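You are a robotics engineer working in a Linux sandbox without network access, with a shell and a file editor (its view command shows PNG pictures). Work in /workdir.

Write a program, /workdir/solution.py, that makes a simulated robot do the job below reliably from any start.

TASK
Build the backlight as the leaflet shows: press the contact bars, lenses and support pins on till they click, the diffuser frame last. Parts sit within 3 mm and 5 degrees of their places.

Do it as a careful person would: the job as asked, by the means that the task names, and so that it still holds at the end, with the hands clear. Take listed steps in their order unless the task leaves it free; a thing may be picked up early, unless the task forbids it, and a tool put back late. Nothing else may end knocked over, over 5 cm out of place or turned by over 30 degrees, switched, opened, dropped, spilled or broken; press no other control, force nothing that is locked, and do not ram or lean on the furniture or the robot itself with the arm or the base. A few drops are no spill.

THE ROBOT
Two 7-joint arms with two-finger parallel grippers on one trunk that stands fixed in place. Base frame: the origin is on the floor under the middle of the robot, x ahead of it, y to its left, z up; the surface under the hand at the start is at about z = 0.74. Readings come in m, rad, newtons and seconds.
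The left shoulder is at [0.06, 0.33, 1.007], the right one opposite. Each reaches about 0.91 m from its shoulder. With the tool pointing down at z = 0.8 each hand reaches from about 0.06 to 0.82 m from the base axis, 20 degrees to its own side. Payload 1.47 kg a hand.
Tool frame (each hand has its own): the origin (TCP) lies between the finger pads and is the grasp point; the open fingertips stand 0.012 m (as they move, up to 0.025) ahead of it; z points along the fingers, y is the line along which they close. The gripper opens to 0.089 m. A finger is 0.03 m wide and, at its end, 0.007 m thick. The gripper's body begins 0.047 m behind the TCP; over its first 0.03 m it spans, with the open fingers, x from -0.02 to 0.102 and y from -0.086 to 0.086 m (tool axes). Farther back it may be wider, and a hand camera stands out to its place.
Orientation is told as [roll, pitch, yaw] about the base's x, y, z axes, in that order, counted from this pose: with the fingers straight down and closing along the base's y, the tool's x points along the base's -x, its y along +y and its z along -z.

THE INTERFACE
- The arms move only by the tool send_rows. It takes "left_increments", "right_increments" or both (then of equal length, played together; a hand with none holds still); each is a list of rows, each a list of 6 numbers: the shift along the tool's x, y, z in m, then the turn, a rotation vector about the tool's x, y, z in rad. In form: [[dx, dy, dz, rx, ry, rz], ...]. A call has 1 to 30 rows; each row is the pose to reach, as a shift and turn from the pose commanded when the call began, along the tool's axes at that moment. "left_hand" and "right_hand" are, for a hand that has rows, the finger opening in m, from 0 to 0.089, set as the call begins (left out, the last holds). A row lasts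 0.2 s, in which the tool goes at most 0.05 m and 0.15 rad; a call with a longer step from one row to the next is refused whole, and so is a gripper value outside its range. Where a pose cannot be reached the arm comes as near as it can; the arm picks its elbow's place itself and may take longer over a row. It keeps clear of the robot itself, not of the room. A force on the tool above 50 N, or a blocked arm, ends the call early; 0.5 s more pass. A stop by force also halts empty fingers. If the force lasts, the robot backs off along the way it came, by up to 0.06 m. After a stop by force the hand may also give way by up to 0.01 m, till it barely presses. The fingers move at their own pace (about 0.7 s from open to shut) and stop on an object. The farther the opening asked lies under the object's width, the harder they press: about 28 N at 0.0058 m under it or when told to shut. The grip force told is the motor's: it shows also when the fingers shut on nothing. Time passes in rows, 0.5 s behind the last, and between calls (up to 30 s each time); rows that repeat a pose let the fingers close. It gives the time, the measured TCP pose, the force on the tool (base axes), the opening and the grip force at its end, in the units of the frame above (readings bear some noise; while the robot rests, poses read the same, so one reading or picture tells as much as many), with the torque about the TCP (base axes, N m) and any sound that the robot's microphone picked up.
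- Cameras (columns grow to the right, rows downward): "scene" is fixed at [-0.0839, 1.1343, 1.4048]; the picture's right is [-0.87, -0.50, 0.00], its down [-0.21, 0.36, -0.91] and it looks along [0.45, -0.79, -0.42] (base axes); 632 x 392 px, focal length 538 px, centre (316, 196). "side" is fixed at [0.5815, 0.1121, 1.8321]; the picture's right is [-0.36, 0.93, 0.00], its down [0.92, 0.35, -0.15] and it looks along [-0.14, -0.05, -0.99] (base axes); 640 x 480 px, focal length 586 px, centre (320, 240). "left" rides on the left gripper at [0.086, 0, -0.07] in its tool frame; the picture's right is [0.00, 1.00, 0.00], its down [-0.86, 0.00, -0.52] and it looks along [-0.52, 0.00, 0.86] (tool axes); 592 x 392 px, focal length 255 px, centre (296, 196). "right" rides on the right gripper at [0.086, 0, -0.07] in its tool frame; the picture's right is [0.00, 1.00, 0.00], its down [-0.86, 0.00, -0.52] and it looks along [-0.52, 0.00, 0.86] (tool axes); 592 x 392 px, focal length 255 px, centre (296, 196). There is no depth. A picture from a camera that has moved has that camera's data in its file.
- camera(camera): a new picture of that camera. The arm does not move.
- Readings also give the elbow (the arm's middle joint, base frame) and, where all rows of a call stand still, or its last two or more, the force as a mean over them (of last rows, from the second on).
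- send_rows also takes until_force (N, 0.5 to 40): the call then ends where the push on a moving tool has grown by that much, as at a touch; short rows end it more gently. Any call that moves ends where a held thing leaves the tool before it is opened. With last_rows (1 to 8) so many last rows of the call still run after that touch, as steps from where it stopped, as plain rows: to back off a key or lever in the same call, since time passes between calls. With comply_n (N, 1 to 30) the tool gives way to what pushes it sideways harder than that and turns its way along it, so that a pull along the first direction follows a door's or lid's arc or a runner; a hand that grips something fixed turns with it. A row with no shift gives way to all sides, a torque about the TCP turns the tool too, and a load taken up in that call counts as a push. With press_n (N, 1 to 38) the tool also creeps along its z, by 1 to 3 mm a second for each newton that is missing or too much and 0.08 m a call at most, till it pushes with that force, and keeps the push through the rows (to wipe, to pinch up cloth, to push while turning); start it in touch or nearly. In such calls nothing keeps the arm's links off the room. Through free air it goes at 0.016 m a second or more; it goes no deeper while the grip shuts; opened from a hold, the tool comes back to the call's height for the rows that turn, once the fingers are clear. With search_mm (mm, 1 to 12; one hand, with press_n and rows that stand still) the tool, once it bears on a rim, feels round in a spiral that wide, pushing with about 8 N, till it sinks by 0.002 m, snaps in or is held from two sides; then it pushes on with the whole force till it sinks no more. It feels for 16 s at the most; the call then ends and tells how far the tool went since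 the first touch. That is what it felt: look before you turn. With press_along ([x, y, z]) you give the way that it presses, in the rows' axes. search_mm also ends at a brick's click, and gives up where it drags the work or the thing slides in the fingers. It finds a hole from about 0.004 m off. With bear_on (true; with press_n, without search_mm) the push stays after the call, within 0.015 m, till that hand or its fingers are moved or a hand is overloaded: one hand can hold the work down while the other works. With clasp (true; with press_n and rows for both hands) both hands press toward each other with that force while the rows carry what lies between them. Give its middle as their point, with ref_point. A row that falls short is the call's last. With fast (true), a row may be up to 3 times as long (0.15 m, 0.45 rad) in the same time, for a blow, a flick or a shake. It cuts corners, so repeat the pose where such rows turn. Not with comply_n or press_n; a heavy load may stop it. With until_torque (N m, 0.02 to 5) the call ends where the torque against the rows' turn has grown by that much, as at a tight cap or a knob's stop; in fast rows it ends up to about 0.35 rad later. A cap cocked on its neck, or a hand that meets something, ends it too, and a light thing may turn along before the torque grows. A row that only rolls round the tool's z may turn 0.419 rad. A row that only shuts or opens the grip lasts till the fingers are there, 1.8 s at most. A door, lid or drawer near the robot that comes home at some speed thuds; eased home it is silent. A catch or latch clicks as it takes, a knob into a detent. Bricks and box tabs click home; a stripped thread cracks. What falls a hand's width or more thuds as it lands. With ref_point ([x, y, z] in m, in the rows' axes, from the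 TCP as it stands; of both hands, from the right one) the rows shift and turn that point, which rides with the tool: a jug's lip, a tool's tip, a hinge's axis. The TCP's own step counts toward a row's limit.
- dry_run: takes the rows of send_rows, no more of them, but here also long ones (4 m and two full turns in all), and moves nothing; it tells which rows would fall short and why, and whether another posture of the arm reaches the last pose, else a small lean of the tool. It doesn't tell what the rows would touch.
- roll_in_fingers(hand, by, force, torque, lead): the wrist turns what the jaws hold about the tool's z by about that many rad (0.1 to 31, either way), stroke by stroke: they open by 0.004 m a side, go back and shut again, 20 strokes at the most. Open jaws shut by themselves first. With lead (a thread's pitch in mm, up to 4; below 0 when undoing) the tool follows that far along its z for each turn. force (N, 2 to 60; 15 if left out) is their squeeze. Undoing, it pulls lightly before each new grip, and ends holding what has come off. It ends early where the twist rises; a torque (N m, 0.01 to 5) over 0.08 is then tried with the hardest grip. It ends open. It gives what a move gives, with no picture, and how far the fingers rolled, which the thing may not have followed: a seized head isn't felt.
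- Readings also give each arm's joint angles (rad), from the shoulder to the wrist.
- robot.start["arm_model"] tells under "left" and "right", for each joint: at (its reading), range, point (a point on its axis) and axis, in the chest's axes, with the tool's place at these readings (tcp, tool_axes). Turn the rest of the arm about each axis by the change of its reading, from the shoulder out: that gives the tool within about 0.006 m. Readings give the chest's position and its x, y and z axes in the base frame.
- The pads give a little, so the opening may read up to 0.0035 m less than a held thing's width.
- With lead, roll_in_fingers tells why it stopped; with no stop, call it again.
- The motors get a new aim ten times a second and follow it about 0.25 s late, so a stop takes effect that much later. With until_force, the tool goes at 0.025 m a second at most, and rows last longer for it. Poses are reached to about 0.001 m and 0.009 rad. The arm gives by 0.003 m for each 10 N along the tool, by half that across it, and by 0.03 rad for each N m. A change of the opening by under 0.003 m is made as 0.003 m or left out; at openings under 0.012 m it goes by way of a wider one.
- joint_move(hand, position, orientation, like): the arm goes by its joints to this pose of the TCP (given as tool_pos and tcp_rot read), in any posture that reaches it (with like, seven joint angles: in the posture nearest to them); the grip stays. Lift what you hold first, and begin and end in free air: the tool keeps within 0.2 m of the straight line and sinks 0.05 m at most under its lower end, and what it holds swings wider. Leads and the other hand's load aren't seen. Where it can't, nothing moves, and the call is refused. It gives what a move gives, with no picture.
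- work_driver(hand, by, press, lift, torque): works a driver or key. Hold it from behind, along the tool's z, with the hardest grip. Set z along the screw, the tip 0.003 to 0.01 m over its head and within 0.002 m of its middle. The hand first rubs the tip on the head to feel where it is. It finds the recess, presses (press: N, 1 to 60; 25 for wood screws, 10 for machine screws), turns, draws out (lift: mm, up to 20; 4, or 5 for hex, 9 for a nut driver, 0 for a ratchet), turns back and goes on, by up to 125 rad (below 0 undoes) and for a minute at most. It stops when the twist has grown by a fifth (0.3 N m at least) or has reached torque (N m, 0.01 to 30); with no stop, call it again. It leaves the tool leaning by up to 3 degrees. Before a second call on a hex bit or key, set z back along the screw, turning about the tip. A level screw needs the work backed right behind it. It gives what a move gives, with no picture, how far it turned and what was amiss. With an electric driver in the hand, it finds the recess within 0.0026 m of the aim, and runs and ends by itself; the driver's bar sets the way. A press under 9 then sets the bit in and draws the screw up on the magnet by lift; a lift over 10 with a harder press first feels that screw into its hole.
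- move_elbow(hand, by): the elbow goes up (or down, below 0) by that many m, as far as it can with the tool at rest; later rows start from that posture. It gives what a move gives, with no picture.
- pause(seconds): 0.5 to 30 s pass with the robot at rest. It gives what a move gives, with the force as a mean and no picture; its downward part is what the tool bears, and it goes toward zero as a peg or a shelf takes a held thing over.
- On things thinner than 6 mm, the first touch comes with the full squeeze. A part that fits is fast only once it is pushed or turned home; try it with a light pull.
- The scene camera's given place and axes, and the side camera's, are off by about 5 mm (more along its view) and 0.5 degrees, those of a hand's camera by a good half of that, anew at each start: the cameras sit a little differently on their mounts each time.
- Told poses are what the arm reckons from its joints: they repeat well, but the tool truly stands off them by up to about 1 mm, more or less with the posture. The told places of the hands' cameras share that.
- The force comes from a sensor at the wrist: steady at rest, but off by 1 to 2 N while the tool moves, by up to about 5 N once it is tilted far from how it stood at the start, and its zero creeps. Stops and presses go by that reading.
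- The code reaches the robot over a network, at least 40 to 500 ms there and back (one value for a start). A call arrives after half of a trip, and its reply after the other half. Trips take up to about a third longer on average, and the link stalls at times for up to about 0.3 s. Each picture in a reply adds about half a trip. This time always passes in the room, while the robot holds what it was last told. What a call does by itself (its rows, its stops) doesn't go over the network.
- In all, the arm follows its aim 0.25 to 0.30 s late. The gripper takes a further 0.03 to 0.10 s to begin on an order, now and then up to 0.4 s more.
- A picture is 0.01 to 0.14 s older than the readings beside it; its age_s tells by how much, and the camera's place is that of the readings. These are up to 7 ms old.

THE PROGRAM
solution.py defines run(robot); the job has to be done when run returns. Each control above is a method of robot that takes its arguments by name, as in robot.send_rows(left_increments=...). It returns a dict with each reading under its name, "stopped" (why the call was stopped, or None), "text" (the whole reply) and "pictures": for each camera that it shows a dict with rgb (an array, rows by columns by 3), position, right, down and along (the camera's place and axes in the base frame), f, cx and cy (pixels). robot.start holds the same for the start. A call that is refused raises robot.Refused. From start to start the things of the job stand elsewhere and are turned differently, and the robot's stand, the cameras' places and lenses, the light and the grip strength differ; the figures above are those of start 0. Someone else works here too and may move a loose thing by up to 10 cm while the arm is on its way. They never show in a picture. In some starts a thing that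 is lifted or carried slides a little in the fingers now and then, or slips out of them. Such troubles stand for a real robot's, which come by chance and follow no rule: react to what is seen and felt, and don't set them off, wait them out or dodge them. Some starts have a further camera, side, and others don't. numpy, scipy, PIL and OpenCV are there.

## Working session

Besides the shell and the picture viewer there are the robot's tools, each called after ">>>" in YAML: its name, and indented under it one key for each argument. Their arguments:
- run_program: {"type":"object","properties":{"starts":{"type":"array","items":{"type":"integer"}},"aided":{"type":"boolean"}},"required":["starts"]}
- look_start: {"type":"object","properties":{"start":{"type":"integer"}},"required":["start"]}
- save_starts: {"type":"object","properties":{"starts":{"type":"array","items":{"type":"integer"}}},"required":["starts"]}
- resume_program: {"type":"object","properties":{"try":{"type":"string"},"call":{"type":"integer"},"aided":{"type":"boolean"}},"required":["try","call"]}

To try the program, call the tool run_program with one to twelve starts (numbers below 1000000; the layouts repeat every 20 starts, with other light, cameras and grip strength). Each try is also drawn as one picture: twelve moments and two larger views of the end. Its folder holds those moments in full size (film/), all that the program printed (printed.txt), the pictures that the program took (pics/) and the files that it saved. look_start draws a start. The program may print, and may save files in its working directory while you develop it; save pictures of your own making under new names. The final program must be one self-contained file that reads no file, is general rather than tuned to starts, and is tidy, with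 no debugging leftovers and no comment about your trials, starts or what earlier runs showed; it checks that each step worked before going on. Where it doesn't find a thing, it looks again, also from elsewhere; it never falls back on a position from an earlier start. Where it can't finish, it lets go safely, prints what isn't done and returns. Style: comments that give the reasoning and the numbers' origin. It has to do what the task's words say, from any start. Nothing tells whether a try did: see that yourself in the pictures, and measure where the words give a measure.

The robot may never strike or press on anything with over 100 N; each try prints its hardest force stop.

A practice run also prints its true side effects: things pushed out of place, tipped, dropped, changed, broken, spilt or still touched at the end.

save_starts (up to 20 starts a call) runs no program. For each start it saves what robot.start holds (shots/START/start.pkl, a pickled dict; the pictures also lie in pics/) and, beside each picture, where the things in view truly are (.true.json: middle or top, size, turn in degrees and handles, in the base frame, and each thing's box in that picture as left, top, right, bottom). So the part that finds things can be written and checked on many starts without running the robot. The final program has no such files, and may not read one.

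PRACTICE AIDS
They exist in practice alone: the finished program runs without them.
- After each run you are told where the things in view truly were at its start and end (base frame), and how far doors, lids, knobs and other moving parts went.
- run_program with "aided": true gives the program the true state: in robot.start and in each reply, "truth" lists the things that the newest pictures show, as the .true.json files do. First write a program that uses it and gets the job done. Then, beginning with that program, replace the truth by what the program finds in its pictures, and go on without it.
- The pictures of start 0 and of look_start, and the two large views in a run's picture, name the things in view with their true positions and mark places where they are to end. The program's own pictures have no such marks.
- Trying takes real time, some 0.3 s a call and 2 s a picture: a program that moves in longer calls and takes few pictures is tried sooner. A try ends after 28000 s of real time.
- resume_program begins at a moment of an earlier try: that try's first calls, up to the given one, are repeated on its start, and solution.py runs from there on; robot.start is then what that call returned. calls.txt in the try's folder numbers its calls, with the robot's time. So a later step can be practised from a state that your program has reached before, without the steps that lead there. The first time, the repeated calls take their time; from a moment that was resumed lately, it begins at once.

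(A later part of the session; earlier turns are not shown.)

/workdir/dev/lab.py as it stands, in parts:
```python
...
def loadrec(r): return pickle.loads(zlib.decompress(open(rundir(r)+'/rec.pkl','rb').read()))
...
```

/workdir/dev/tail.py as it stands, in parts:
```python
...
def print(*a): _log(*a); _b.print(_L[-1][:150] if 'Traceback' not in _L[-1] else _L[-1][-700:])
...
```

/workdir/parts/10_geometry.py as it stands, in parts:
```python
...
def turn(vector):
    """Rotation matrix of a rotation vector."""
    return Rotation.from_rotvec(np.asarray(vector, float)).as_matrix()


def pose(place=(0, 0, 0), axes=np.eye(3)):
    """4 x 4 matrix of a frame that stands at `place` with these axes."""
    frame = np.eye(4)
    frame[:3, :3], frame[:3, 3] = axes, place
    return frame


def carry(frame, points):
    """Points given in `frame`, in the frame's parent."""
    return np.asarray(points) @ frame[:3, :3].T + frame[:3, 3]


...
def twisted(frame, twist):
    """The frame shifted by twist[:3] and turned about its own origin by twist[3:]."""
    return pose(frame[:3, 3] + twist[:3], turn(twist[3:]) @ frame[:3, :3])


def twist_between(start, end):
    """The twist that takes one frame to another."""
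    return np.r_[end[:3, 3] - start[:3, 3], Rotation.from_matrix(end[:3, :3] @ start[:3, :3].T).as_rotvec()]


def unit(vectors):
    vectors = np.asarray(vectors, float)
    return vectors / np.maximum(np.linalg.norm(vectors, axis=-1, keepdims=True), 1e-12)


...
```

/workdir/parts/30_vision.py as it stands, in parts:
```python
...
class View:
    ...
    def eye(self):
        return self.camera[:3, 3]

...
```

```bash
cd /workdir && cut -c1-260 runs/014_start23/log.txt; echo; cut -c1-330 runs/014_start21/log.txt | head -12
```

```text
[16 p5 22s] calib right [2.3, -2.6, 3.1, -0.1, 0.1, 0.1] pan [472.9, -94.9, 750.0, 0.0, 0.0, 0.2]  TRUE pan err[-0.1, 0.1, -0.0] t0 y-90.0
[31 p9 48s] calib left [-0.5, 1.7, -2.0, 0.0, -0.0, -0.2] pan [471.0, -95.0, 749.2, 0.0, 0.0, 0.3]  TRUE pan err[-2.0, -0.0, -0.8] t0 y-90.0
[31 p9 48s] leaflet [168.8, 25.3, -1.8, 3.0, -55.6, 5.7] True
[34 p10 70s] confirm strip [352.4, -95.4, 760.3] t0 h0.3 -> strip [352.2, -95.1, 760.3] t0 h0.3 s0.76  TRUE strip err[-1.8, -0.1, 0.3] t0 y-90.0
[35 p10 70s]   plan left seat (0, 0, 0) open27 grip [352.0, -95.0, 781.0] yaw-270 lean0 release [504.0, -95.0, 781.0] yaw-270 lean0
[38 p11 78s]   refit True strip [352.0, -94.8, 760.3] t0 h0.4  TRUE strip err[-2.0, 0.2, 0.3] t0 y-90.0
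[43 p11 85s]   picked [0.2, -0.0, 20.8, 127.3, -127.3, -0.0] w 0.0181
[45 p12 88s]   held s0.80 [0.3, 1.0, 21.1, 127.0, -127.3, -0.3]  TRUE strip err[-1.8, 0.2, 0.5] t0 y-90.0 pan [471.5, -94.3, 750.1, 0.0, 0.0, 0.2]
[50 p12 92s]   lower from [505.0, -93.9, 777.5]
[51 p12 97s]     send_rows  touch [505.7, -94.1, 781.2] [-0.3, -0.5, 0.4]
[55 p13 101s] SEATED strip [504.2, -94.4, 760.9] t0 h0.2  TRUE strip err[-1.8, 0.6, -0.1] t0 y-90.0
[59 p14 104s] confirm strip [353.8, -95.3, 760.9] t0 h0.2 -> None  TRUE strip err[47.8, -0.3, 0.9] t0 y-90.0
[62 p15 107s] confirm strip [306.8, -95.1, 761.5] t0 h0.1 -> strip [304.3, -95.1, 760.2] t0 h0.3 s0.78  TRUE strip err[-1.7, -0.1, 0.2] t0 y-90.0
[63 p15 107s]   plan left seat (0, 0, -12) open27 grip [304.0, -100.0, 783.0] yaw-270 lean-12 release [438.0, -100.0, 784.0] yaw-270 lean-12
[65 p16 112s]   refit True strip [304.2, -94.8, 760.5] t0 h0.4  TRUE strip err[-1.8, 0.2, 0.5] t0 y-90.0
[72 p16 121s]   picked [0.3, 0.0, 24.8, 121.0, -121.0, -12.7] w 0.0181
[74 p17 124s]   held s0.77 [-0.2, 1.2, 24.8, 121.1, -120.9, -12.7]  TRUE strip err[-1.5, 0.4, 0.7] t0 y-90.0 pan [471.6, -94.0, 750.0, 0.0, 0.0, 0.5]
[78 p17 127s]   lower from [438.6, -93.8, 776.7]
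[79 p17 132s]     send_rows  touch [440.4, -100.0, 784.8] [-0.2, -0.3, 0.8]
[83 p18 136s] SEATED strip [438.8, -94.6, 760.7] t0 h0.4  TRUE strip err[-1.2, 0.4, -0.3] t0 y-90.0
[87 p19 139s] confirm bar [327.9, 159.7, 754.1] t0 h-89.8 -> bar [327.4, 155.7, 753.5] t0 h-89.7 s0.83  TRUE bar err[-2.6, 0.7, -1.5] t0 y-90.0
[87 p19 139s]   plan None
[90 p20 142s] confirm bar [328.0, 161.0, 751.8] t0 h-89.7 -> bar [327.4, 155.7, 753.5] t0 h-89.7 s0.84  TRUE bar err[-2.6, 0.7, -1.5] t0 y-90.0
[93 p21 145s] confirm bar [326.9, 227.1, 752.5] t0 h-89.6 -> bar [327.3, 225.6, 753.4] t0 h-89.8 s0.84  TRUE bar err[-2.7, 0.6, -1.6] t0 y-90.0
[93 p21 145s] Setback: no grip fits the contact bar where it lies.
[96 p22 148s] confirm bar [327.4, 155.7, 753.5] t0 h-89.7 -> bar [327.5, 156.1, 753.2] t0 h-89.9 s0.82  TRUE bar err[-2.5, 1.1, -1.8] t0 y-90.0
[97 p22 148s]   plan left seat (0, 0, 0) open25 grip [327.0, 156.0, 776.0] yaw-180 lean0 release [471.0, -11.0, 790.0] yaw-180 lean0
[99 p23 153s]   refit True bar [326.0, 154.4, 753.5] t0 h-89.7  TRUE bar err[-4.0, -0.6, -1.5] t0 y-90.0
[102 p23 158s]     send_rows  touch [326.1, 154.5, 775.1] [-0.4, -0.1, 0.5]
[105 p23 162s]   picked [0.2, -0.0, 28.5, 127.3, 127.3, 0.0] w 0.016
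[107 p24 165s]   held s0.56 [0.7, 0.8, 29.1, 126.6, 126.3, 2.4]  TRUE bar err[-3.2, -0.4, -0.4] t1 y-90.0 pan [471.2, -95.4, 749.7, 0.0, 0.0, 0.4]
[112 p24 169s]   lower from [471.5, -12.8, 776.9]
[113 p24 172s]     send_rows  touch [469.0, -11.7, 795.9] [-0.1, -0.3, -0.2]
[115 p25 173s]   held s0.65 [0.1, 0.8, 29.4, 125.8, 125.5, 4.1]  TRUE bar err[-3.0, -0.4, -0.1] t1 y-90.0 pan [471.4, -95.4, 750.1, 0.0, 0.0, 0.3]
[120 p25 177s]   lower from [471.3, -11.9, 776.8]
[121 p25 181s]     send_rows  touch [468.8, -11.3, 792.0] [-1.1, -0.6, 0.6]
[122 p25 184s]     send_rows {'press_n': 24} heard: snap [468.9, -11.5, 790.4] [-2.2, 1.8, 23.8]
[127 p26 189s] SEATED bar [469.4, -11.5, 767.1] t0 h90.4  TRUE bar err[-2.6, -0.5, 0.1] t0 y-90.0
[131 p27 192s] confirm bar [327.5, 156.1, 753.2] t0 h-89.9 -> None  TRUE bar err[-2.5, -68.9, -1.8] t0 y-90.0
[134 p28 196s] confirm bar [325.9, 225.5, 752.5] t0 h-89.8 -> bar [327.1, 224.3, 754.7] t0 h-89.7 s0.61  TRUE bar err[-2.9, -0.7, -0.3] t0 y-90.0
[135 p28 196s]   plan left seat (0, 0, 0) open25 grip [327.0, 224.0, 776.0] yaw-180 lean0 release [471.0, -177.0, 788.0] yaw-180 lean0
[137 p29 199s]   refit True bar [327.1, 224.4, 754.8] t0 h-89.8  TRUE bar err[-2.9, -0.6, -0.2] t0 y-90.0
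[143 p29 206s]     send_rows  touch [327.4, 224.6, 775.2] [-0.4, -0.3, 0.5]
[146 p29 209s]   picked [-0.0, 0.0, 26.7, 127.3, 127.3, 0.0] w 0.016
[148 p30 213s]   held s0.64 [-0.8, 0.7, 27.1, 127.4, 127.0, 0.6]  TRUE bar err[-2.6, 0.2, -0.2] t1 y-90.0 pan [470.0, -93.8, 750.2, 0.0, 0.0, 0.3]
[150 p30 215s]   lower from [470.3, -176.7, 776.4]
[151 p30 220s]     send_rows  touch [470.2, -175.9, 789.6] [-1.4, -1.3, 0.4]
[152 p30 222s]     send_rows {'press_n': 18} heard: snap [470.3, -176.3, 788.4] [-3.0, 1.4, 18.5]
[157 p31 228s] SEATED bar [470.7, -176.6, 767.7] t0 h90.4  TRUE bar err[-1.3, 0.4, 0.7] t0 y-90.0
[164 p33 235s] confirm lens [474.0, -294.4, 758.9] t72 h-112.7 -> lens [472.0, -294.8, 753.3] t180 h180.0 s0.83  TRUE lens err[-1.0, 0.2, -0.7] t0 y-90.0
[168 p33 248s]   plan right prop (0, -11, -6) open27 grip [475.0, -282.0, 778.0] yaw-105 lean-6 release [341.0, -189.0, 780.0] yaw-90 lean65
[170 p34 252s]   refit True lens [473.3, -294.9, 753.2] t180 h180.0  TRUE lens err[0.3, 0.1, -0.8] t0 y-90.0
[173 p34 256s]     send_rows  touch [476.7, -282.0, 776.6] [0.2, 0.0, 0.3]
[176 p34 260s]   picked [-11.2, 0.0, 21.6, -5.5, 4.2, -104.5] w 0.0177
[180 p34 266s]   lower from [340.6, -173.9, 772.3]
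[181 p34 269s]     send_rows  touch [340.5, -188.5, 779.5] [-2.4, 1.2, 1.2]
[194 p36 285s] confirm lens [340.3, -169.4, 754.3] t0 h0.0 -> None  TRUE lens err[3.3, 18.6, 0.3] t180 y54.0
[200 p38 295s] confirm lens [336.7, -188.4, 755.1] t180 h180.0 -> lens [336.7, -187.8, 755.0] t180 h180.0 s0.90  TRUE lens err[-0.3, 0.2, 1.0] t180 y54.0
[201 p38 295s]   plan right prop (0, -7.5, 0) open27 grip [342.0, -193.0, 777.0] yaw-225 lean0 release [315.0, -54.0, 775.0] yaw-90 lean65
[204 p39 305s]   refit True lens [337.1, -187.8, 755.0] t180 h180.0  TRUE lens err[0.1, 0.2, 1.0] t180 y54.0
[208 p39 311s]     send_rows  touch [342.6, -193.5, 775.2] [0.0, -0.4, 0.4]
[211 p39 314s]   picked [-7.8, 0.0, 16.9, 0.0, -0.0, 135.4] w 0.0177
[218 p39 325s]   lower from [315.4, -41.4, 772.2]
[219 p39 327s]     send_rows  touch [315.6, -53.5, 775.6] [-2.1, 0.9, 1.4]
[222 p39 333s]     send_rows  right hand out of reach, approached as far as the arm can: row 9 (row 9: joint 1, 5 at its end (1 is at the shoulder); short by 0.009 m and 0.14 rad) [316.0, -28.5, 819.5] [-0.7, 0.2, -0.2]
[222 p39 333s] Setback: the right arm stopped short: None.
[223 p39 333s]     dry_run  right hand would fall short: row 3, 4, 5, 6, 7, 8, 9, 10 (row 3: joint 1, 5 at its end (1 is at the shoulder); short by 0.018 m and 0.052 rad; another posture of the arm reaches the last pose) 0 None
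[224 p39 333s]     dry_run  right hand would fall short: row 3, 4, 5, 6, 7, 8, 9, 10 (row 3: joint 1, 5 at its end (1 is at the shoulder); short by 0.019 m and 0.035 rad; another posture of the arm reaches the last pose) 0 None
[225 p39 333s]     dry_run  right hand would fall short: row 3, 4, 5, 6, 7, 8, 9, 10, 11 (row 3: joint 1, 5 at its end (1 is at the shoulder); short by 0.018 m and 0.07 rad; another posture of the arm reaches the last pose) 0 None
[226 p39 333s]     dry_run  right hand would fall short: row 3, 4, 5, 6, 7, 8, 9, 10 (row 3: joint 1, 5 at its end (1 is at the shoulder); short by 0.019 m and 0.052 rad; another posture of the arm reaches the last pose) 0 None
[227 p39 333s]     dry_run  right hand would fall short: row 3, 4, 5, 6, 7, 8, 9, 10, 11, 12, 13, 14 (row 3: joint 1, 5 at its end (1 is at the shoulder); short by 0.009 m and 0.052 rad; another posture of the arm reaches the last pose) 0 None
[228 p39 333s]     dry_run  right hand would fall short: row 3, 4, 5, 6, 7, 8, 9, 10, 11 (row 3: joint 1, 5 at its end (1 is at the shoulder); short by 0.018 m and 0.07 rad; another posture of the arm reaches the last pose) 0 None
[229 p39 333s]     dry_run  right hand would fall short: row 3, 4, 5, 6, 7, 8, 9, 10, 11, 12, 13, 14, 15, 16, 17 (row 3: joint 1, 5 at its end (1 is at the shoulder); short by 0.005 m and 0.035 rad; another posture of the arm reaches the last pose) 0 None
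[230 p39 333s]     dry_run  right hand would fall short: row 4, 5, 6, 7, 8, 9, 10, 11, 12, 13, 14, 15, 16, 17, 18, 19, 20 (row 4: joint 1, 5 at its end (1 is at the shoulder); short by 0.013 m and 0.122 rad; another posture of the arm reaches the last pose) 0 
[231 p39 333s]     dry_run  right hand would fall short: row 4, 5, 6, 7, 8, 9, 10, 11, 12, 13, 14, 15, 16, 17, 18, 19, 20, 21, 22, 23 (row 4: joint 1, 5 at its end (1 is at the shoulder); short by 0.011 m and 0.122 rad; another posture of the arm reaches the 0
[232 p39 333s]     dry_run  right hand would fall short: row 4, 5, 6, 7, 8, 9, 10, 11, 12, 13, 14, 15, 16, 17, 18, 19, 20, 21, 22, 23, 24, 25, 26 (row 4: joint 1, 5 at its end (1 is at the shoulder); short by 0.01 m and 0.122 rad; another posture of the arm  0
[233 p39 333s]     dry_run  right hand would fall short: row 3, 4, 5, 6, 7, 8, 9, 10, 11, 12, 13, 14 (row 3: joint 1, 5 at its end (1 is at the shoulder); short by 0.009 m and 0.052 rad; another posture of the arm reaches the last pose) 0 None
[234 p39 333s]     dry_run  right hand would fall short: row 4, 5, 6, 7, 8, 9, 10 (row 4: joint 1, 5 at its end (1 is at the shoulder); short by 0.037 m and 0.105 rad; another posture of the arm reaches the last pose) 0 None
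[235 p39 333s]     dry_run  right hand would fall short: row 4, 5, 6, 7, 8, 9, 10 (row 4: joint 1, 5 at its end (1 is at the shoulder); short by 0.036 m and 0.07 rad; another posture of the arm reaches the last pose) 0 None
[236 p39 333s]     dry_run  right hand would fall short: row 4, 5, 6, 7, 8, 9, 10, 11 (row 4: joint 1, 5 at its end (1 is at the shoulder); short by 0.032 m and 0.122 rad; another posture of the arm reaches the last pose) 0 None
[237 p39 333s]     dry_run  right hand would fall short: row 6, 7, 8, 9, 10, 11, 12, 13, 14, 15, 16, 17, 18, 19, 20 (row 6: joint 1, 5 at its end (1 is at the shoulder); short by 0.01 m and 0.105 rad; another posture of the arm reaches the last pose) 0 None
[238 p39 333s]     dry_run  right hand would fall short: row 4, 5, 6, 7, 8, 9, 10 (row 4: joint 1, 5 at its end (1 is at the shoulder); short by 0.036 m and 0.105 rad; another posture of the arm reaches the last pose) 0 None
[239 p39 333s]     dry_run  right hand would fall short: row 4, 5, 6, 7, 8, 9, 10, 11, 12, 13, 14 (row 4: joint 1, 5 at its end (1 is at the shoulder); short by 0.011 m and 0.07 rad; another posture of the arm reaches the last pose) 0 None
[240 p39 333s]     dry_run  right hand would fall short: row 4, 5, 6, 7, 8, 9, 10, 11 (row 4: joint 1, 5 at its end (1 is at the shoulder); short by 0.029 m and 0.122 rad; another posture of the arm reaches the last pose) 0 None
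[241 p39 333s]     dry_run  right hand would fall short: row 4, 5, 6, 7, 8, 9, 10, 11, 12, 13, 14, 15, 16, 17 (row 4: joint 1, 5 at its end (1 is at the shoulder); short by 0.006 m and 0.035 rad; another posture of the arm reaches the last pose) 0 None
[242 p39 333s]     dry_run  right hand would fall short: row 5, 6, 7, 8, 9, 10, 11, 12, 13, 14, 15, 16, 17, 18, 19, 20 (row 5: joint 1, 5 at its end (1 is at the shoulder); short by 0.015 m and 0.122 rad; another posture of the arm reaches the last pose) 0 Non
[243 p39 333s]     dry_run  right hand would fall short: row 4, 5, 6, 7, 8, 9, 10, 11, 12, 13, 14, 15, 16, 17, 18, 19, 20, 21, 22, 23, 24, 25, 26, 27, 28, 29 (row 4: joint 1, 5 at its end (1 is at the shoulder); short by 0.009 m and 0.122 rad; another postur 0
[244 p39 333s]     dry_run  right hand would fall short: row 5, 6, 7, 8, 9, 10, 11, 12, 13, 14, 15, 16, 17, 18, 19, 20, 21, 22, 23 (row 5: joint 1, 5 at its end (1 is at the shoulder); short by 0.006 m and 0.07 rad; another posture of the arm reaches the las 0
[245 p39 333s]     dry_run  right hand would fall short: row 5, 6, 7, 8, 9, 10, 11, 12, 13, 14, 15, 16, 17, 18, 19, 20, 21, 22, 23, 24, 25, 26 (row 5: joint 1, 5 at its end (1 is at the shoulder); short by 0.005 m and 0.07 rad; another posture of the arm rea 0
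[246 p39 333s]     dry_run  right hand would fall short: row 4, 5, 6, 7, 8, 9, 10, 11, 12, 13, 14 (row 4: joint 1, 5 at its end (1 is at the shoulder); short by 0.011 m and 0.07 rad; another posture of the arm reaches the last pose) 0 None
[250 p40 338s] confirm lens [503.3, -152.6, 766.7] t0 h0.0 -> None  TRUE pin err[100.3, 157.4, 7.7] t0 y-90.0
[251 p40 338s]     dry_run  right hand would fall short: row 5, 6, 7, 8, 9, 10, 11, 12, 13 (row 5: joint 1, 5 at its end (1 is at the shoulder); short by 0.027 m and 0.122 rad; another posture of the arm reaches the last pose) 0 None
[252 p40 338s]     dry_run  right hand would fall short: row 3, 4, 5, 6, 7, 8, 9, 10, 11 (row 3: joint 1, 5 at its end (1 is at the shoulder); short by 0.012 m and 0.035 rad; another posture of the arm reaches the last pose) 0 None
[253 p40 338s]     dry_run  right hand would fall short: row 6, 7, 8, 9, 10, 11, 12, 13, 14, 15, 16 (row 6: joint 1, 5 at its end (1 is at the shoulder); short by 0.006 m and 0.035 rad; another posture of the arm reaches the last pose) 0 None
[254 p40 338s]     dry_run  right hand would fall short: row 3, 4, 5, 6, 7, 8, 9, 10, 11 (row 3: joint 1, 5 at its end (1 is at the shoulder); short by 0.029 m and 0.07 rad; another posture of the arm reaches the last pose) 0 None
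[255 p40 338s]     dry_run  right hand would fall short: row 7, 8, 9, 10, 11, 12, 13, 14, 15, 16, 17, 18 (row 7: joint 1, 5 at its end (1 is at the shoulder); short by 0.005 m and 0.035 rad; another posture of the arm reaches the last pose) 0 None
[256 p40 338s]     dry_run  right hand would fall short: row 2, 3, 4, 5, 6, 7, 8, 9, 10, 11 (row 2: joint 1, 5 at its end (1 is at the shoulder); short by 0.008 m and 0.035 rad; another posture of the arm reaches the last pose) 0 None
[257 p40 338s]     dry_run  right hand would fall short: row 9, 10, 11, 12, 13, 14, 15, 16, 17, 18, 19, 20, 21 (row 9: joint 1, 5 at its end (1 is at the shoulder); short by 0.013 m and 0.122 rad; another posture of the arm reaches the last pose) 0 None
[258 p40 338s]     dry_run  right hand would fall short: row 3, 4, 5, 6, 7, 8, 9, 10, 11, 12, 13 (row 3: joint 1, 5 at its end (1 is at the shoulder); short by 0.028 m and 0.122 rad; another posture of the arm reaches the last pose) 0 None
[259 p40 338s]     dry_run  right hand would fall short: row 3, 4, 5, 6, 7, 8, 9, 10, 11, 12, 13, 14, 15, 16 (row 3: joint 1, 5 at its end (1 is at the shoulder); short by 0.018 m and 0.105 rad; another posture of the arm reaches the last pose) 0 None
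[260 p40 338s]     dry_run  right hand would fall short: row 3, 4, 5, 6, 7, 8, 9, 10, 11, 12, 13, 14, 15, 16, 17, 18 (row 3: joint 1, 5 at its end (1 is at the shoulder); short by 0.016 m and 0.122 rad; another posture of the arm reaches the last pose) 0 None
[261 p40 338s]     dry_run  right hand would fall short: row 10, 11, 12, 13, 14, 15, 16, 17, 18, 19, 20, 21, 22, 23, 24 (row 10: joint 1, 5 at its end (1 is at the shoulder); short by 0.011 m and 0.122 rad; another posture of the arm reaches the last pose) 0 N
[267 p42 346s] confirm lens [316.0, -36.9, 760.5] t66 h8.3 -> lens [314.7, -37.8, 759.4] t52 h-85.8 s0.60  TRUE lens err[-0.3, -1.8, 0.4] t127 y-172.0
[268 p42 346s]   plan right stand (0, 4, 20) open27 grip [315.0, -49.0, 780.0] yaw-86 lean20 release [345.0, -121.0, 780.0] yaw-90 lean-15
[270 p43 353s]   refit True lens [314.9, -37.6, 759.4] t52 h-85.8  TRUE lens err[-0.1, -1.6, 0.4] t127 y-172.0
[276 p43 360s]     send_rows  touch [315.5, -48.1, 779.6] [-0.6, -0.4, 0.3]
[279 p43 363s]   picked [4.6, 0.0, 26.6, -0.3, -147.7, 0.1] w 0.0177
[282 p43 367s]   lower from [345.0, -123.1, 765.1]
[283 p43 370s]     send_rows  touch [345.3, -120.4, 780.4] [0.7, -0.6, 0.5]
[292 p45 380s] confirm lens [345.2, -124.1, 755.4] t0 h0.0 -> lens [345.3, -121.1, 755.5] t180 h180.0 s0.93  TRUE lens err[0.3, -0.1, 1.5] t180 y-170.0
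[293 p45 380s]   plan right prop (0, -7.5, 0) open27 grip [343.0, -114.0, 777.0] yaw-75 lean0 release [315.0, -54.0, 775.0] yaw-90 lean65
[295 p46 389s]   refit True lens [345.2, -121.0, 755.5] t180 h180.0  TRUE lens err[0.2, 0.0, 1.5] t180 y-170.0
[301 p46 396s]     send_rows  touch [343.1, -113.5, 775.2] [-0.2, 0.1, 0.3]
[304 p46 400s]   picked [-7.9, 0.0, 16.6, -0.0, -0.0, -74.6] w 0.0181
[306 p46 404s]   lower from [314.5, -41.6, 772.2]
[307 p46 406s]     send_rows  touch [314.2, -53.6, 775.3] [-2.4, 0.8, 1.7]
[320 p48 422s] confirm lens [314.2, -37.8, 755.0] t0 h0.0 -> None  TRUE lens err[-0.8, 16.2, 1.0] t0 y-166.0
[324 p49 429s]     dry_run  right hand would fall short: row 18, 19, 20, 21, 22, 23 (row 18: joint 6, 7 at its end (1 is at the shoulder); short by 0.002 m and 0.105 rad; another posture of the arm reaches the last pose) 0 None
[325 p49 429s]     dry_run  right hand would fall short: row 18, 19, 20, 21, 22, 23, 24, 25, 26 (row 18: joint 6, 7 at its end (1 is at the shoulder); short by 0.003 m and 0.157 rad; another posture of the arm reaches the last pose) 0 None
[326 p49 429s]     dry_run  right hand would fall short: row 18, 19, 20 (row 18: joint 6, 7 at its end (1 is at the shoulder); short by 0.002 m and 0.105 rad; another posture of the arm reaches the last pose) 0 None
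[329 p50 434s] confirm lens [314.8, -54.1, 754.2] t0 h0.0 -> lens [314.6, -54.0, 752.9] t180 h180.0 s0.79  TRUE lens err[-0.4, 0.0, -1.1] t0 y-166.0
[333 p50 444s]   plan left prop (0, -7.5, 0) open27 grip [313.0, -61.0, 776.0] yaw75 lean0 release [315.0, -134.0, 776.0] yaw-270 lean65
[336 p51 452s]   refit True lens [313.3, -54.3, 752.9] t180 h180.0  TRUE lens err[-1.7, -0.3, -1.1] t0 y-166.0
[337 p51 453s] Setback: the left arm stopped short: None.
[344 p53 459s] confirm lens [313.3, -54.3, 752.9] t180 h180.0 -> lens [313.2, -53.9, 753.2] t180 h180.0 s0.82  TRUE lens err[-1.8, 0.1, -0.8] t0 y-166.0
[345 p53 459s]   plan left prop (0, -7.5, 0) open27 grip [311.0, -61.0, 776.0] yaw75 lean0 release [315.0, -134.0, 775.0] yaw-270 lean65
[347 p54 467s]   refit True lens [313.2, -54.4, 753.2] t180 h180.0  TRUE lens err[-1.8, -0.4, -0.8] t0 y-166.0
[353 p54 474s]     send_rows  touch [310.8, -61.3, 775.4] [-0.4, -0.7, 0.0]
[356 p54 478s]   picked [-7.4, 0.0, 18.9, 0.0, -0.0, 75.4] w 0.0177
[358 p54 482s]   lower from [315.6, -148.3, 772.9]
[359 p54 484s]     send_rows  touch [315.5, -134.5, 777.8] [-0.5, -0.5, 0.0]
[372 p56 500s] confirm lens [315.8, -152.6, 757.0] t0 h0.0 -> None  TRUE lens err[-2.2, -6.6, -2.0] t90 y-178.0
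[373 p56 500s]     dry_run  left hand would fall short: row 4, 5, 6, 7, 8 (row 4: the arm would meet the other arm; short by 0.016 m and 0.0 rad; no clear posture reaches the last pose from here; it does with the tool turned by [-0.262, 0.0, 0.0] rad about t 0
[374 p56 500s]     dry_run  left hand would fall short: row 4, 5, 6, 7, 8 (row 4: the arm would meet the other arm; short by 0.016 m and 0.035 rad; no clear posture reaches the last pose from here; it does with the tool turned by [-0.244, -0.105, 0.0] rad ab 0
[375 p56 500s]     dry_run  left hand would fall short: row 7, 8, 9, 10, 11 (row 7: the arm would meet the other arm; short by 0.017 m and 0.087 rad; no clear posture reaches the last pose from here; it does with the tool turned by [-0.192, -0.192, 0.0] rad  0
[376 p56 500s]     dry_run  left hand would fall short: row 10, 11, 12, 13, 14 (row 10: the arm would meet the other arm; short by 0.017 m and 0.122 rad; no clear posture reaches the last pose from here; it does with the tool turned by [-0.105, -0.244, 0.0]  0
[377 p56 500s]     dry_run  left hand would fall short: row 12, 13, 14, 15, 16, 17 (row 12: the arm would meet the other arm; short by 0.005 m and 0.052 rad; no clear posture reaches the last pose from here; it does with the tool turned by [0.0, -0.262, 0.0] 0
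[378 p56 500s]     dry_run  left hand would fall short: row 15, 16, 17, 18, 19, 20 (row 15: the arm would meet the other arm; short by 0.008 m and 0.105 rad; no clear posture reaches the last pose from here; it does with the tool turned by [-0.105, -0.244, 0 0
[379 p56 500s]     dry_run  left hand would fall short: row 4, 5, 6, 7, 8 (row 4: the arm would meet the other arm; short by 0.017 m and 0.035 rad; no clear posture reaches the last pose from here; it does with the tool turned by [-0.244, 0.105, 0.0] rad abo 0
[380 p56 500s]     dry_run  left hand would fall short: row 18, 19, 20, 21, 22, 23 (row 18: the arm would meet the other arm; short by 0.011 m and 0.157 rad; no clear posture reaches the last pose from here; it does with the tool turned by [0.0, -0.262, 0.0] 0
[381 p56 500s]     dry_run  left hand would fall short: row 20, 21, 22, 23, 24, 25, 26 (row 20: the arm would meet the other arm; short by 0.006 m and 0.105 rad; no clear posture reaches the last pose from here; it does with the tool turned by [-0.105, -0.24 0
[385 p57 506s]     dry_run  left hand would fall short: row 22, 23, 24, 25, 26, 27, 28, 29 (row 22: the arm would meet the other arm; short by 0.001 m and 0.07 rad; no clear posture reaches the last pose from here; it does with the tool turned by [0.0, -0.26 0
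[386 p57 506s]     dry_run  left hand would fall short: row 23, 24, 25, 26, 27, 28, 29, 30 (row 23: the arm would meet the other arm; short by 0.003 m and 0.244 rad; no clear posture reaches the last pose from here; it does with the tool turned by [-0.105, - 0
[387 p57 506s]     dry_run  left hand would fall short: row 13, 14, 15, 16, 17 (row 13: the arm would meet the other arm; short by 0.001 m and 0.07 rad; no clear posture reaches the last pose from here; it does with the tool turned by [0.0, -0.262, 0.0] rad  0
[388 p57 506s]     dry_run  left hand would fall short: row 16, 17, 18, 19, 20 (row 16: the arm would meet the other arm; short by 0.001 m and 0.087 rad; no clear posture reaches the last pose from here; it does with the tool turned by [-0.105, -0.244, 0.0]  0
[389 p57 506s]     dry_run  left hand would fall short: row 19, 20, 21, 22, 23 (row 19: the arm would meet the other arm; short by 0.002 m and 0.14 rad; no clear posture reaches the last pose from here; it does with the tool turned by [0.0, -0.262, 0.0] rad  0
[390 p57 506s]     dry_run  left hand would fall short: row 11, 12, 13, 14 (row 11: the arm would meet the other arm; short by 0.004 m and 0.157 rad; no clear posture reaches the last pose from here; it does with the tool turned by [-0.105, -0.244, 0.0] rad  0
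[391 p57 506s]     dry_run  left hand would fall short: row 21, 22, 23, 24, 25, 26 (row 21: the arm would meet the other arm; short by 0.001 m and 0.105 rad; no clear posture reaches the last pose from here; it does with the tool turned by [-0.105, -0.244, 0 0
[392 p57 506s]     dry_run  left hand would fall short: row 23, 24, 25, 26, 27, 28, 29 (row 23: the arm would meet the other arm; short by 0.001 m and 0.105 rad; no clear posture reaches the last pose from here; it does with the tool turned by [0.0, -0.262,  0
[398 p58 517s] confirm lens [317.4, -316.4, 754.3] t180 h180.0 -> lens [317.0, -316.4, 754.8] t0 h0.0 s0.63  TRUE lens err[-0.0, -0.4, 0.8] t0 y131.0
[399 p58 517s]   plan right seat (0, 0, 0) open27 grip [317.0, -316.0, 776.0] yaw-105 lean0 release [503.0, -45.0, 788.0] yaw-74 lean0
[401 p59 523s]   refit True lens [317.1, -316.8, 754.8] t0 h0.0  TRUE lens err[0.1, -0.8, 0.8] t0 y131.0
[407 p59 530s]     send_rows  touch [317.3, -316.9, 775.1] [0.1, -1.0, 0.7]
[410 p59 534s]   picked [-0.2, -0.0, 26.1, 142.4, 110.1, 0.0] w 0.0177
[412 p60 537s]   held s0.62 [-0.2, 0.0, 26.1, -142.4, -110.1, 0.1]  TRUE lens err[0.4, -0.4, -0.1] t0 y162.0 pan [472.1, -94.4, 750.4, 0.0, 0.0, 0.2]
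[417 p60 541s]   lower from [504.3, -46.9, 768.7]
[418 p60 544s]     send_rows  touch [504.4, -46.4, 789.0] [0.2, -0.7, 0.1]
[419 p60 561s]     send_rows {'press_n': 18, 'search_mm': 4} the right tool went since the first touch: [-0.0004, -0.0038, 0.0001] [504.2, -50.0, 788.9] [8.3, 5.1, 7.1]
[423 p61 564s]   held s0.70 [0.1, 0.1, 26.1, -142.3, -110.0, 0.2]  TRUE lens err[0.1, -0.3, 0.3] t0 y162.0 pan [472.4, -96.3, 750.1, 0.0, 0.0, 0.2]
[427 p61 568s]   lower from [505.6, -48.3, 768.5]
[428 p61 570s]     send_rows  touch [505.4, -48.4, 789.0] [0.1, -0.6, -0.1]
[429 p61 587s]     send_rows {'press_n': 24, 'search_mm': 4} the right tool went since the first touch: [0.0018, 0.0016, 0.0] [507.7, -46.4, 788.8] [-1.3, 2.1, 8.3]
[433 p62 590s]   held s0.64 [0.4, 0.1, 26.2, -142.4, -110.1, 0.0]  TRUE lens err[0.2, -0.5, -0.2] t0 y162.0 pan [473.9, -94.5, 750.1, 0.0, 0.0, 0.1]
[438 p62 595s]   lower from [506.4, -46.1, 769.2]
[439 p62 597s]     send_rows  touch [506.4, -46.3, 789.1] [0.0, -0.6, 0.2]
[440 p62 614s]     send_rows {'press_n': 28, 'search_mm': 4} the right tool went since the first touch: [0.0014, -0.0015, 0.0] [508.0, -47.8, 788.9] [-1.1, 5.8, 8.0]
[444 p63 618s]   held s0.71 [0.1, 0.0, 26.1, -142.3, -110.0, 0.4]  TRUE lens err[-0.1, -0.2, 0.3] t0 y162.0 pan [473.9, -95.2, 750.1, 0.0, 0.0, 0.1]
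[447 p63 620s]   lower from [506.4, -47.4, 768.1]
[448 p63 622s]     send_rows  touch [507.2, -47.3, 789.0] [0.5, -0.9, 0.9]
[449 p63 640s]     send_rows {'press_n': 28, 'search_mm': 4} the right tool went since the first touch: [0.0011, -0.0006, 0.0001] [508.4, -47.8, 788.9] [-5.5, 5.9, 7.2]
[452 p63 643s] Setback: the lens doesn't go home.
[458 p63 650s]   lower from [314.0, -65.5, 762.4]
[459 p63 652s]     send_rows  touch [314.5, -65.7, 776.3] [0.1, -0.7, 0.2]
[468 p65 662s] confirm lens [314.6, -65.7, 754.7] t0 h44.7 -> lens [313.7, -66.8, 753.4] t180 h180.0 s0.73  TRUE lens err[-0.3, 0.2, -0.6] t0 y176.0
[469 p65 662s]   plan right prop (0, -7.5, 0) open27 grip [306.0, -65.0, 776.0] yaw-15 lean0 release [319.0, -56.0, 775.0] yaw-90 lean65
[472 p66 674s]   refit True lens [313.0, -66.8, 753.4] t180 h180.0  TRUE lens err[-1.0, 0.2, -0.6] t0 y176.0
[475 p66 678s]     send_rows  touch [305.9, -65.4, 775.0] [-0.1, -0.5, 0.3]
[478 p66 682s]   picked [-7.4, 0.0, 18.6, -0.0, -0.0, -14.9] w 0.0177
[482 p66 689s]   lower from [318.8, -41.9, 773.2]
[483 p66 691s]     send_rows  touch [318.8, -56.4, 776.0] [-1.9, 0.4, 1.3]
[496 p68 707s] confirm lens [318.9, -38.5, 755.5] t0 h0.0 -> None  TRUE lens err[6.9, 20.5, 1.5] t180 y-104.0
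[502 p70 718s] confirm lens [311.7, -59.5, 755.0] t180 h180.0 -> lens [311.7, -59.4, 755.0] t180 h180.0 s0.92  TRUE lens err[-0.3, -0.4, 1.0] t180 y-104.0
[503 p70 718s]   plan right prop (0, -11, 0) open27 grip [301.0, -59.0, 777.0] yaw0 lean0 release [319.0, -53.0, 778.0] yaw-90 lean65
[505 p71 725s]   refit True lens [311.6, -59.6, 755.1] t180 h180.0  TRUE lens err[-0.4, -0.6, 1.1] t180 y-104.0
[509 p71 731s]     send_rows  touch [300.3, -59.8, 775.0] [0.2, -0.5, 0.2]
[512 p71 734s]   picked [-11.1, 0.0, 16.9, 0.0, -0.0, 0.1] w 0.0177
[516 p71 741s]   lower from [318.5, -42.3, 772.7]
[517 p71 743s]     send_rows  touch [318.6, -52.9, 782.6] [-2.0, 0.5, 1.2]
[530 p73 759s] confirm lens [318.6, -38.3, 759.4] t0 h0.0 -> lens [318.1, -35.2, 755.6] t157 h99.4 s0.58  TRUE lens err[0.1, 0.8, -3.4] t129 y173.0
[530 p73 759s]   plan None
[530 p73 759s] Setback: no grip fits the lens where it lies.
[530 p73 759s] Not done: the lens can't be fitted.
[532 p73 767s] cpu {'t': 767, 'calibrate': 5, 'take_in': 76, 'get_ready': 23, 'confirm': 9, 'choose': 6, 'refit': 0, 'lower': 0, 'pick': 1, 'fit_held': 0, 'check_seat': 0} 106

[16 p5 26s] calib right [1.3, -1.1, -1.6, -0.1, -0.2, -0.0] pan [472.6, 5.0, 749.8, 0.0, 0.0, 0.0]  TRUE pan err[-0.4, -0.0, -0.2] t0 y-90.0
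[19 p5 37s]     send_rows  the right forearm leant on something, up to 101 N | hardest press of base, trunk or arm so far: 96 N | stops so far: 1 | stopped in row 3 (right hand): the arm was blocked (forearm on something outside); the commanded pose is now  [373.0, -220.7, 982.1] [0.0, 0.4, -0.8]
[19 p5 37s] Not done: the right arm stopped short: stopped in row 3 (right hand): the arm was blocked (forearm on something outside); the commanded pose is now the measured one.
[21 p5 38s]     send_rows  the right forearm leant on something, up to 29 N | hardest press of base, trunk or arm so far: 96 N | stops so far: 2 | stopped in row 2 (right hand): the arm was blocked (forearm on something outside); the commanded pose is now t [371.3, -223.5, 982.6] [-0.4, 5.8, 1.9]
[21 p5 38s] Traceback (most recent call last):
  File "solution.py", line 1857, in run
    try: _run(rec)
         ~~~~^^^^^
  File "solution.py", line 1790, in run
    job.park(arm)
    ~~~~~~~~^^^^^
  File "solution.py", line 1451, in park
```

View /workdir/runs/014_start21/film.png

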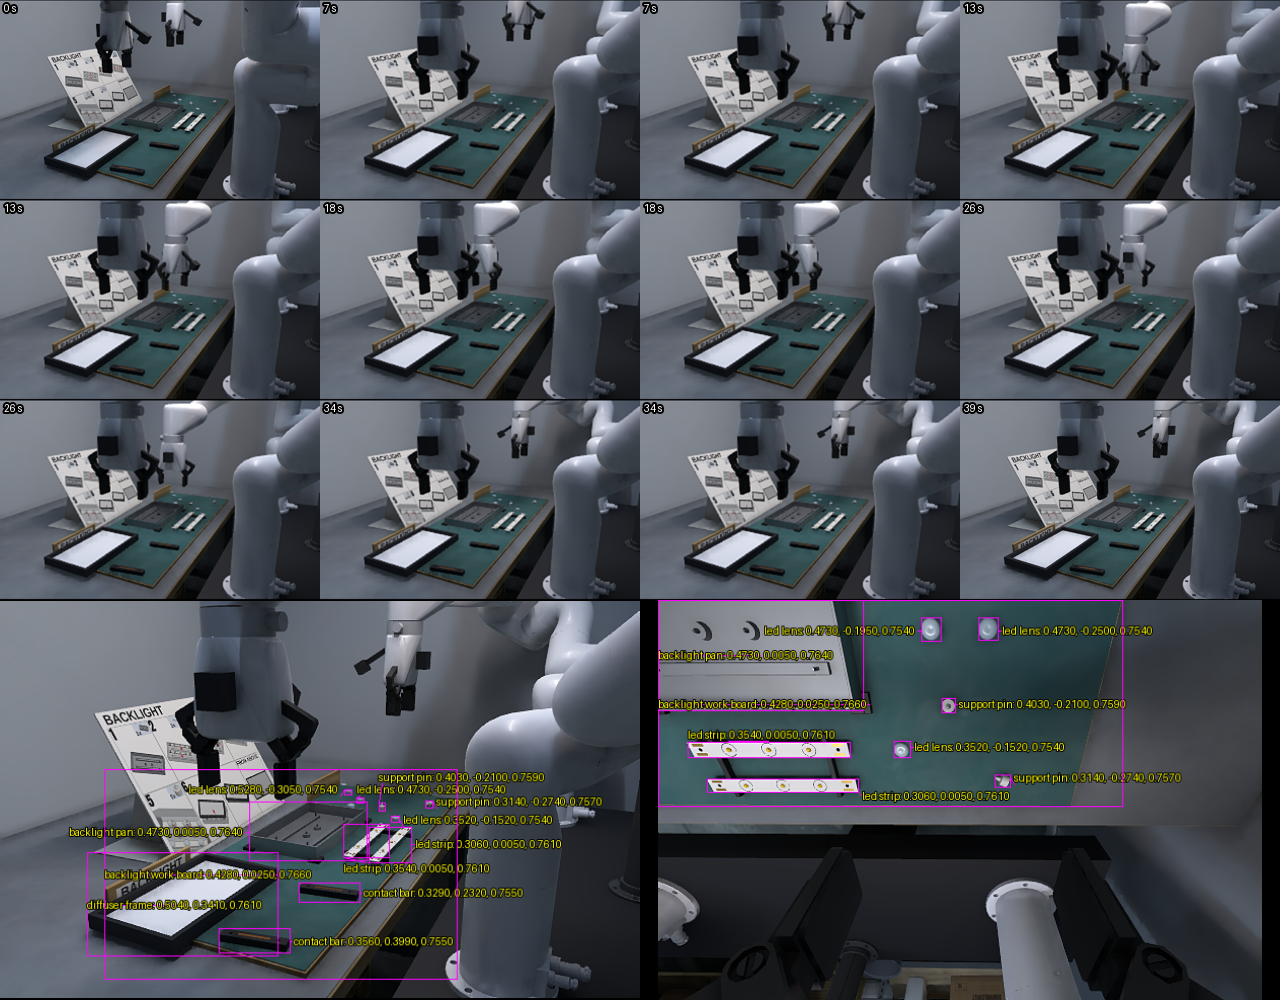

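```bash
cd /workdir && cat > dev/t9.py <<'EOF'
exec(open('/workdir/dev/lab.py').read())
L=loadrec('014_start21')
m=L[0][2]['arm_model']
for h in ('right','left'):
    print(h); 
    for k,v in m[h].items(): print(k,np.round(v,4).tolist())
for k,(n,a,r) in enumerate(L):
    if isinstance(r,str) or 'right_elbow' not in r: continue
    print(k,n,np.round(r['right_tool_pos'],3),np.round(r['right_tcp_rot'],2),np.round(r['right_joint angles'],2),np.round(r['right_elbow'],3), np.round(a.get('like',0),2) if a.get('hand')=='right' else '')
print([r['text'] for n,a,r in L if n=='joint_move'][:1])
print([r['text'] for n,a,r in L if n=='dry_run'][:1], [list(r.keys()) for n,a,r in L if n=='dry_run'][:1])
EOF
python dev/t9.py
```

```text
right
at [0.7449, -0.1391, -0.234, 1.9923, -0.0339, 1.2849, -2.6194]
range [[-3.0543, 3.0543], [-2.0246, 2.0595], [-3.0543, 3.0543], [-0.0524, 3.159], [-3.0543, 3.0543], [-1.6581, 3.1067], [-3.0543, 3.0543]]
point [[0.06, -0.33, 0.0], [0.06, -0.33, 0.0], [0.0301, -0.3576, 0.2902], [0.0756, -0.3322, 0.2973], [0.3806, -0.1596, 0.275], [0.3806, -0.1596, 0.275], [0.4464, -0.1217, 0.178]]
axis [[0.0, 0.0, 1.0], [-0.6778, 0.7352, 0.0], [-0.102, -0.094, 0.9903], [-0.4904, 0.8709, 0.0322], [0.8315, 0.4787, -0.282], [-0.499, 0.8666, -0.0003], [0.0001, -0.0003, -1.0]]Traceback (most recent call last):
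  File "/workdir/dev/t9.py", line 6, in <module>
    for k,v in m[h].items(): print(k,np.round(v,4).tolist())
                                     ~~~~~~~~^^^^^
    return _wrapfunc(a, 'round', decimals=decimals, out=out)
    return _wrapit(obj, method, *args, **kwds)
    result = getattr(arr, method)(*args, **kwds)
numpy._core._exceptions._UFuncOutputCastingError: Cannot cast ufunc 'multiply' output from dtype('float64') to dtype('bool') with casting rule 'same_kind'
```

```bash
cd /workdir && sed -i 's/for k,v in m\[h\].items(): print(k,np.round(v,4).tolist())/for k,v in m[h].items(): print(k,v) if k not in ("at","range","point","axis") or h=="left" and k=="range" else 0/' dev/t9.py && python dev/t9.py
```

```text
right
slides [False, False, False, False, False, False, False]
tcp [0.4464, -0.1218, 0.0282]
tool_axes [[-1.0, -0.0002, -0.0001], [-0.0002, 1.0, -0.0003], [0.0001, -0.0003, -1.0]]
left
range [[-3.05433, 3.05433], [-2.02458, 2.05949], [-3.05433, 3.05433], [-0.05236, 3.15905], [-3.05433, 3.05433], [-1.65806, 3.10669], [-3.05433, 3.05433]]
slides [False, False, False, False, False, False, False]
tcp [0.4633, 0.2659, -0.009]
tool_axes [[-1.0, -0.0008, -0.0013], [-0.0008, 1.0, -0.0002], [0.0013, -0.0002, -1.0]]
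0 start [ 0.45 -0.12  1.03] [0. 0. 0.] [ 0.74 -0.14 -0.23  1.99 -0.03  1.28 -2.62] [ 0.08 -0.33  1.3 ] 
1 joint_move [ 0.45 -0.12  1.03] [0. 0. 0.] [ 0.74 -0.14 -0.23  1.99 -0.03  1.28 -2.62] [ 0.08 -0.33  1.3 ] 
2 joint_move [ 0.33 -0.44  0.98] [ 0.    0.   -1.57] [ 0.46 -0.85 -0.67  2.54 -0.49  1.36 -1.47] [-0.1  -0.45  1.23] [ 0.11 -0.55 -0.5   2.1  -0.3   1.5  -1.66]
3 joint_move [ 0.34 -0.1   1.06] [-0.   0.  -0.4] [ 1.26 -0.45 -0.46  2.15 -0.2   1.4  -1.86] [ 0.06 -0.42  1.29] [ 1.19 -0.55 -0.5   2.1  -0.3   1.5  -1.75]
6 send_rows [0.39 0.02 0.9 ] [ 0.   -0.   -0.39] [ 1.25  0.12 -0.44  2.14  0.06  0.9  -1.98] [ 0.11 -0.26  1.29] 
9 send_rows [0.42 0.03 0.9 ] [ 0.    0.   -1.96] [ 1.41  0.27 -0.67  1.99  0.21  0.95 -0.54] [ 0.11 -0.22  1.28] 
12 send_rows [ 0.44 -0.01  0.9 ] [-0.    0.01  2.75] [ 1.57  0.27 -0.91  2.04  0.26  0.94  0.91] [ 0.1  -0.22  1.28] 
15 send_rows [ 0.41 -0.02  0.9 ] [-0.01 -0.    1.57] [ 1.9   0.22 -1.23  2.17  0.26  0.91  2.09] [ 0.08 -0.24  1.29] 
18 send_rows [ 0.37 -0.22  0.98] [-0.    0.01  3.08] [ 1.65 -1.04 -0.95  2.4  -0.78  1.54  1.13] [ 0.12 -0.56  1.18] 
19 send_rows [ 0.37 -0.22  0.98] [-0.02  0.01  3.11] [ 1.64 -1.05 -0.94  2.4  -0.78  1.53  1.1 ] [ 0.12 -0.57  1.18] 
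21 send_rows [ 0.37 -0.22  0.98] [-0.02  0.01  3.14] [ 1.62 -1.05 -0.93  2.41 -0.77  1.53  1.06] [ 0.12 -0.57  1.18] 
['t: 2.1']
['every row is in reach'] [['stopped', 'text', 'every row is in reach', 'pictures']]
```

```bash
cd /workdir && cat > dev/t9.py <<'EOF'
exec(open('/workdir/dev/lab.py').read())
def fk(m,chest,q):
    F=chest.copy(); P=[];A=[]
    for p,a,d in zip(m['point'],m['axis'],q-np.array(m['at'])):
        P.append(carry(F,p)); A.append(F[:3,:3]@a); R=turn(d*unit(a)); F=F@pose(p-R@p,R)
    return F@pose(m['tcp'],np.array(m['tool_axes']).T),np.array(P),np.array(A)
def sim(m,chest,q,poses,W):
    q=q.copy()
    for g in poses:
        for _ in range(4):
            T,P,A=fk(m,chest,q); J=np.hstack([np.cross(A,T[:3,3]-P),A]).T
            q+=W@J.T@np.linalg.solve(J@W@J.T+1e-4*np.eye(6),twist_between(T,g))
    return q
for run in ('014_start23','014_start30'):
  L=loadrec(run); S=L[0][2]; chest=pose(S['chest position'],np.transpose(S['chest axes']))
  R=dict(S); E=[]; FE=[]
  for k,(n,a,r) in enumerate(L):
    if isinstance(r,str) or 'right_elbow' not in r: continue
    for h in ('right','left'):
        if n=='send_rows' and h+'_increments' in a and len(a[h+'_increments'])>6 and not r['stopped'] and 'press_n' not in a:
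            m=S['arm_model'][h]; q=np.array(R[h+'_joint angles']); T=fk(m,chest,q)[0]
            poses=[T@twisted(np.eye(4),np.array(x)) for x in a[h+'_increments']]
            q1=np.array(r[h+'_joint angles']); p=sim(m,chest,q,poses,np.eye(7))
            T1,P1,_=fk(m,chest,q1)
            FE.append(np.r_[(T1[:3,3]-r[h+'_tool_pos'])*1000,(P1[3]-r[h+'_elbow'])*1000])
            if np.abs(q1-q).max()>.5:
                E.append(np.abs(p-q1).max())
                if E[-1]>.15: print(k,h,q,q1,p-q1)
    R.update(r)
  print(len(E),np.percentile(E,[50,75,90,100]),np.abs(FE).max(0))
EOF
python dev/t9.py | cut -c1-200 | tail -30
```

```text
213 right [ 1.61 -0.39 -1.16  2.84 -2.55  0.27  2.18] [ 2.1  -1.33 -2.06  2.39 -3.08 -0.21  1.21] [-0.04 -0.05  0.21  0.06 -0.76 -0.02  0.89]
222 right [ 2.05 -1.3  -2.07  2.4  -3.05 -0.27  1.16] [ 3.08 -0.36 -2.35  2.19 -3.03 -0.47  2.13] [ 0.81 -0.15 -0.57 -0.37 -0.26 -0.37  0.48]
328 right [ 0.99  0.26 -0.53  2.31 -2.43 -0.59  1.45] [ 1.19  0.46 -0.48  1.97 -2.85 -0.79  0.14] [-0.21 -0.03  0.27 -0.01 -0.17  0.02  0.16]
331 right [ 1.19  0.46 -0.48  1.97 -2.85 -0.79  0.14] [ 2.29  0.26 -2.01  2.1  -2.89 -1.15  0.51] [-1.04 -0.36  1.29 -0.02 -0.33  0.01  0.39]
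501 right [ 0.92  0.23 -0.45  2.33 -2.48 -0.57  1.5 ] [ 1.2   0.44 -0.5   2.   -2.86 -0.78  0.14] [-0.27 -0.04  0.35 -0.01 -0.21  0.02  0.21]
532 right [ 1.23  0.43 -0.46  1.88 -2.91 -0.89  2.23] [ 2.03  0.13 -2.48  2.11 -3.05 -1.13  1.08] [-1.02 -0.52  1.38  0.04 -0.46 -0.05  0.57]
70 [0.02 0.04 0.14 1.38] [1.36 1.06 1.23 0.65 0.83 0.63]
281 right [ 0.11 -0.22  0.36  2.75  0.14  0.6   0.33] [ 0.64  0.86 -0.45  2.57 -1.25 -1.53 -0.12] [ 1.26 -2.26 -1.79  0.17 -0.08  1.57 -0.7 ]
298 right [ 1.35  0.48 -0.67  1.98 -2.74 -0.81  2.01] [ 1.81  0.92 -1.36  2.07 -2.1  -1.11  3.06] [-0.16 -0.27  0.3  -0.05 -0.31  0.2   0.26]
449 right [ 1.33  0.48 -0.66  1.99 -2.74 -0.8   2.02] [ 1.8   0.92 -1.36  2.08 -2.1  -1.11  3.06] [-0.16 -0.27  0.3  -0.05 -0.32  0.21  0.27]
481 right [ 1.33  0.48 -0.65  1.98 -2.74 -0.81  2.02] [ 1.8   0.91 -1.36  2.08 -2.1  -1.11  3.05] [-0.17 -0.27  0.31 -0.06 -0.33  0.2   0.28]
498 right [ 1.75  0.96 -1.4   2.09 -2.06 -1.16  2.96] [ 0.75  0.92 -0.55  2.57 -1.22 -1.62 -0.09] [ 2.17 -1.13 -2.05  0.17 -3.3   2.6   3.44]
516 right [ 1.36  0.5  -0.7   1.99 -2.71 -0.81  1.99] [ 1.8   0.93 -1.37  2.08 -2.09 -1.12  3.06] [-0.14 -0.26  0.27 -0.05 -0.29  0.2   0.24]
534 right [ 1.76  0.97 -1.42  2.09 -2.05 -1.17  2.96] [ 0.76  0.92 -0.55  2.57 -1.21 -1.62 -0.08] [ 2.33 -1.12 -2.21  0.17 -3.3   2.63  3.44]
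548 right [ 1.38  0.5  -0.73  1.99 -2.69 -0.82  1.97] [ 1.8   0.92 -1.36  2.08 -2.1  -1.12  3.06] [-0.13 -0.24  0.25 -0.04 -0.26  0.18  0.21]
571 left [ 0.7   0.24  0.29  2.23 -0.11  0.68 -0.76] [ 0.14  0.55  0.72  2.32  2.23  0.61 -3.06] [-0.17  0.11  0.17 -0.02  0.02 -0.1  -0.12]
624 right [ 2.01  0.12 -2.46  2.11 -3.06 -1.13  1.08] [ 0.83  0.31 -1.15  2.36 -2.7  -0.7   1.45] [ 1.33 -0.55 -1.06 -0.01 -0.74  0.03  0.82]
650 right [ 1.36  0.5  -0.69  1.98 -2.71 -0.81  2.  ] [ 1.8   0.92 -1.36  2.08 -2.1  -1.12  3.06] [-0.14 -0.25  0.27 -0.05 -0.29  0.19  0.24]
667 right [ 1.74  0.97 -1.4   2.08 -2.06 -1.17  2.96] [ 0.77  0.91 -0.56  2.57 -1.21 -1.62 -0.07] [ 1.24 -2.39 -1.16  0.   -3.18  1.32  2.77]
682 right [ 1.37  0.5  -0.71  1.99 -2.7  -0.81  1.98] [ 1.8   0.93 -1.37  2.08 -2.09 -1.13  3.06] [-0.14 -0.25  0.27 -0.05 -0.28  0.2   0.23]
702 right [ 1.73  0.94 -1.38  2.07 -2.09 -1.14  2.99] [ 0.77  0.9  -0.56  2.57 -1.21 -1.62 -0.07] [ 1.25 -2.36 -1.17 -0.02 -3.08  1.34  2.68]
712 right [ 1.4   0.49 -0.73  1.94 -2.71 -0.86  2.02] [ 2.03  0.12 -2.48  2.11 -3.06 -1.13  1.09] [-0.78 -0.73  1.3   0.06 -0.66 -0.16  0.81]
95 [0.02 0.05 0.31 3.44] [0.83 0.95 0.92 1.15 0.94 0.74]
```

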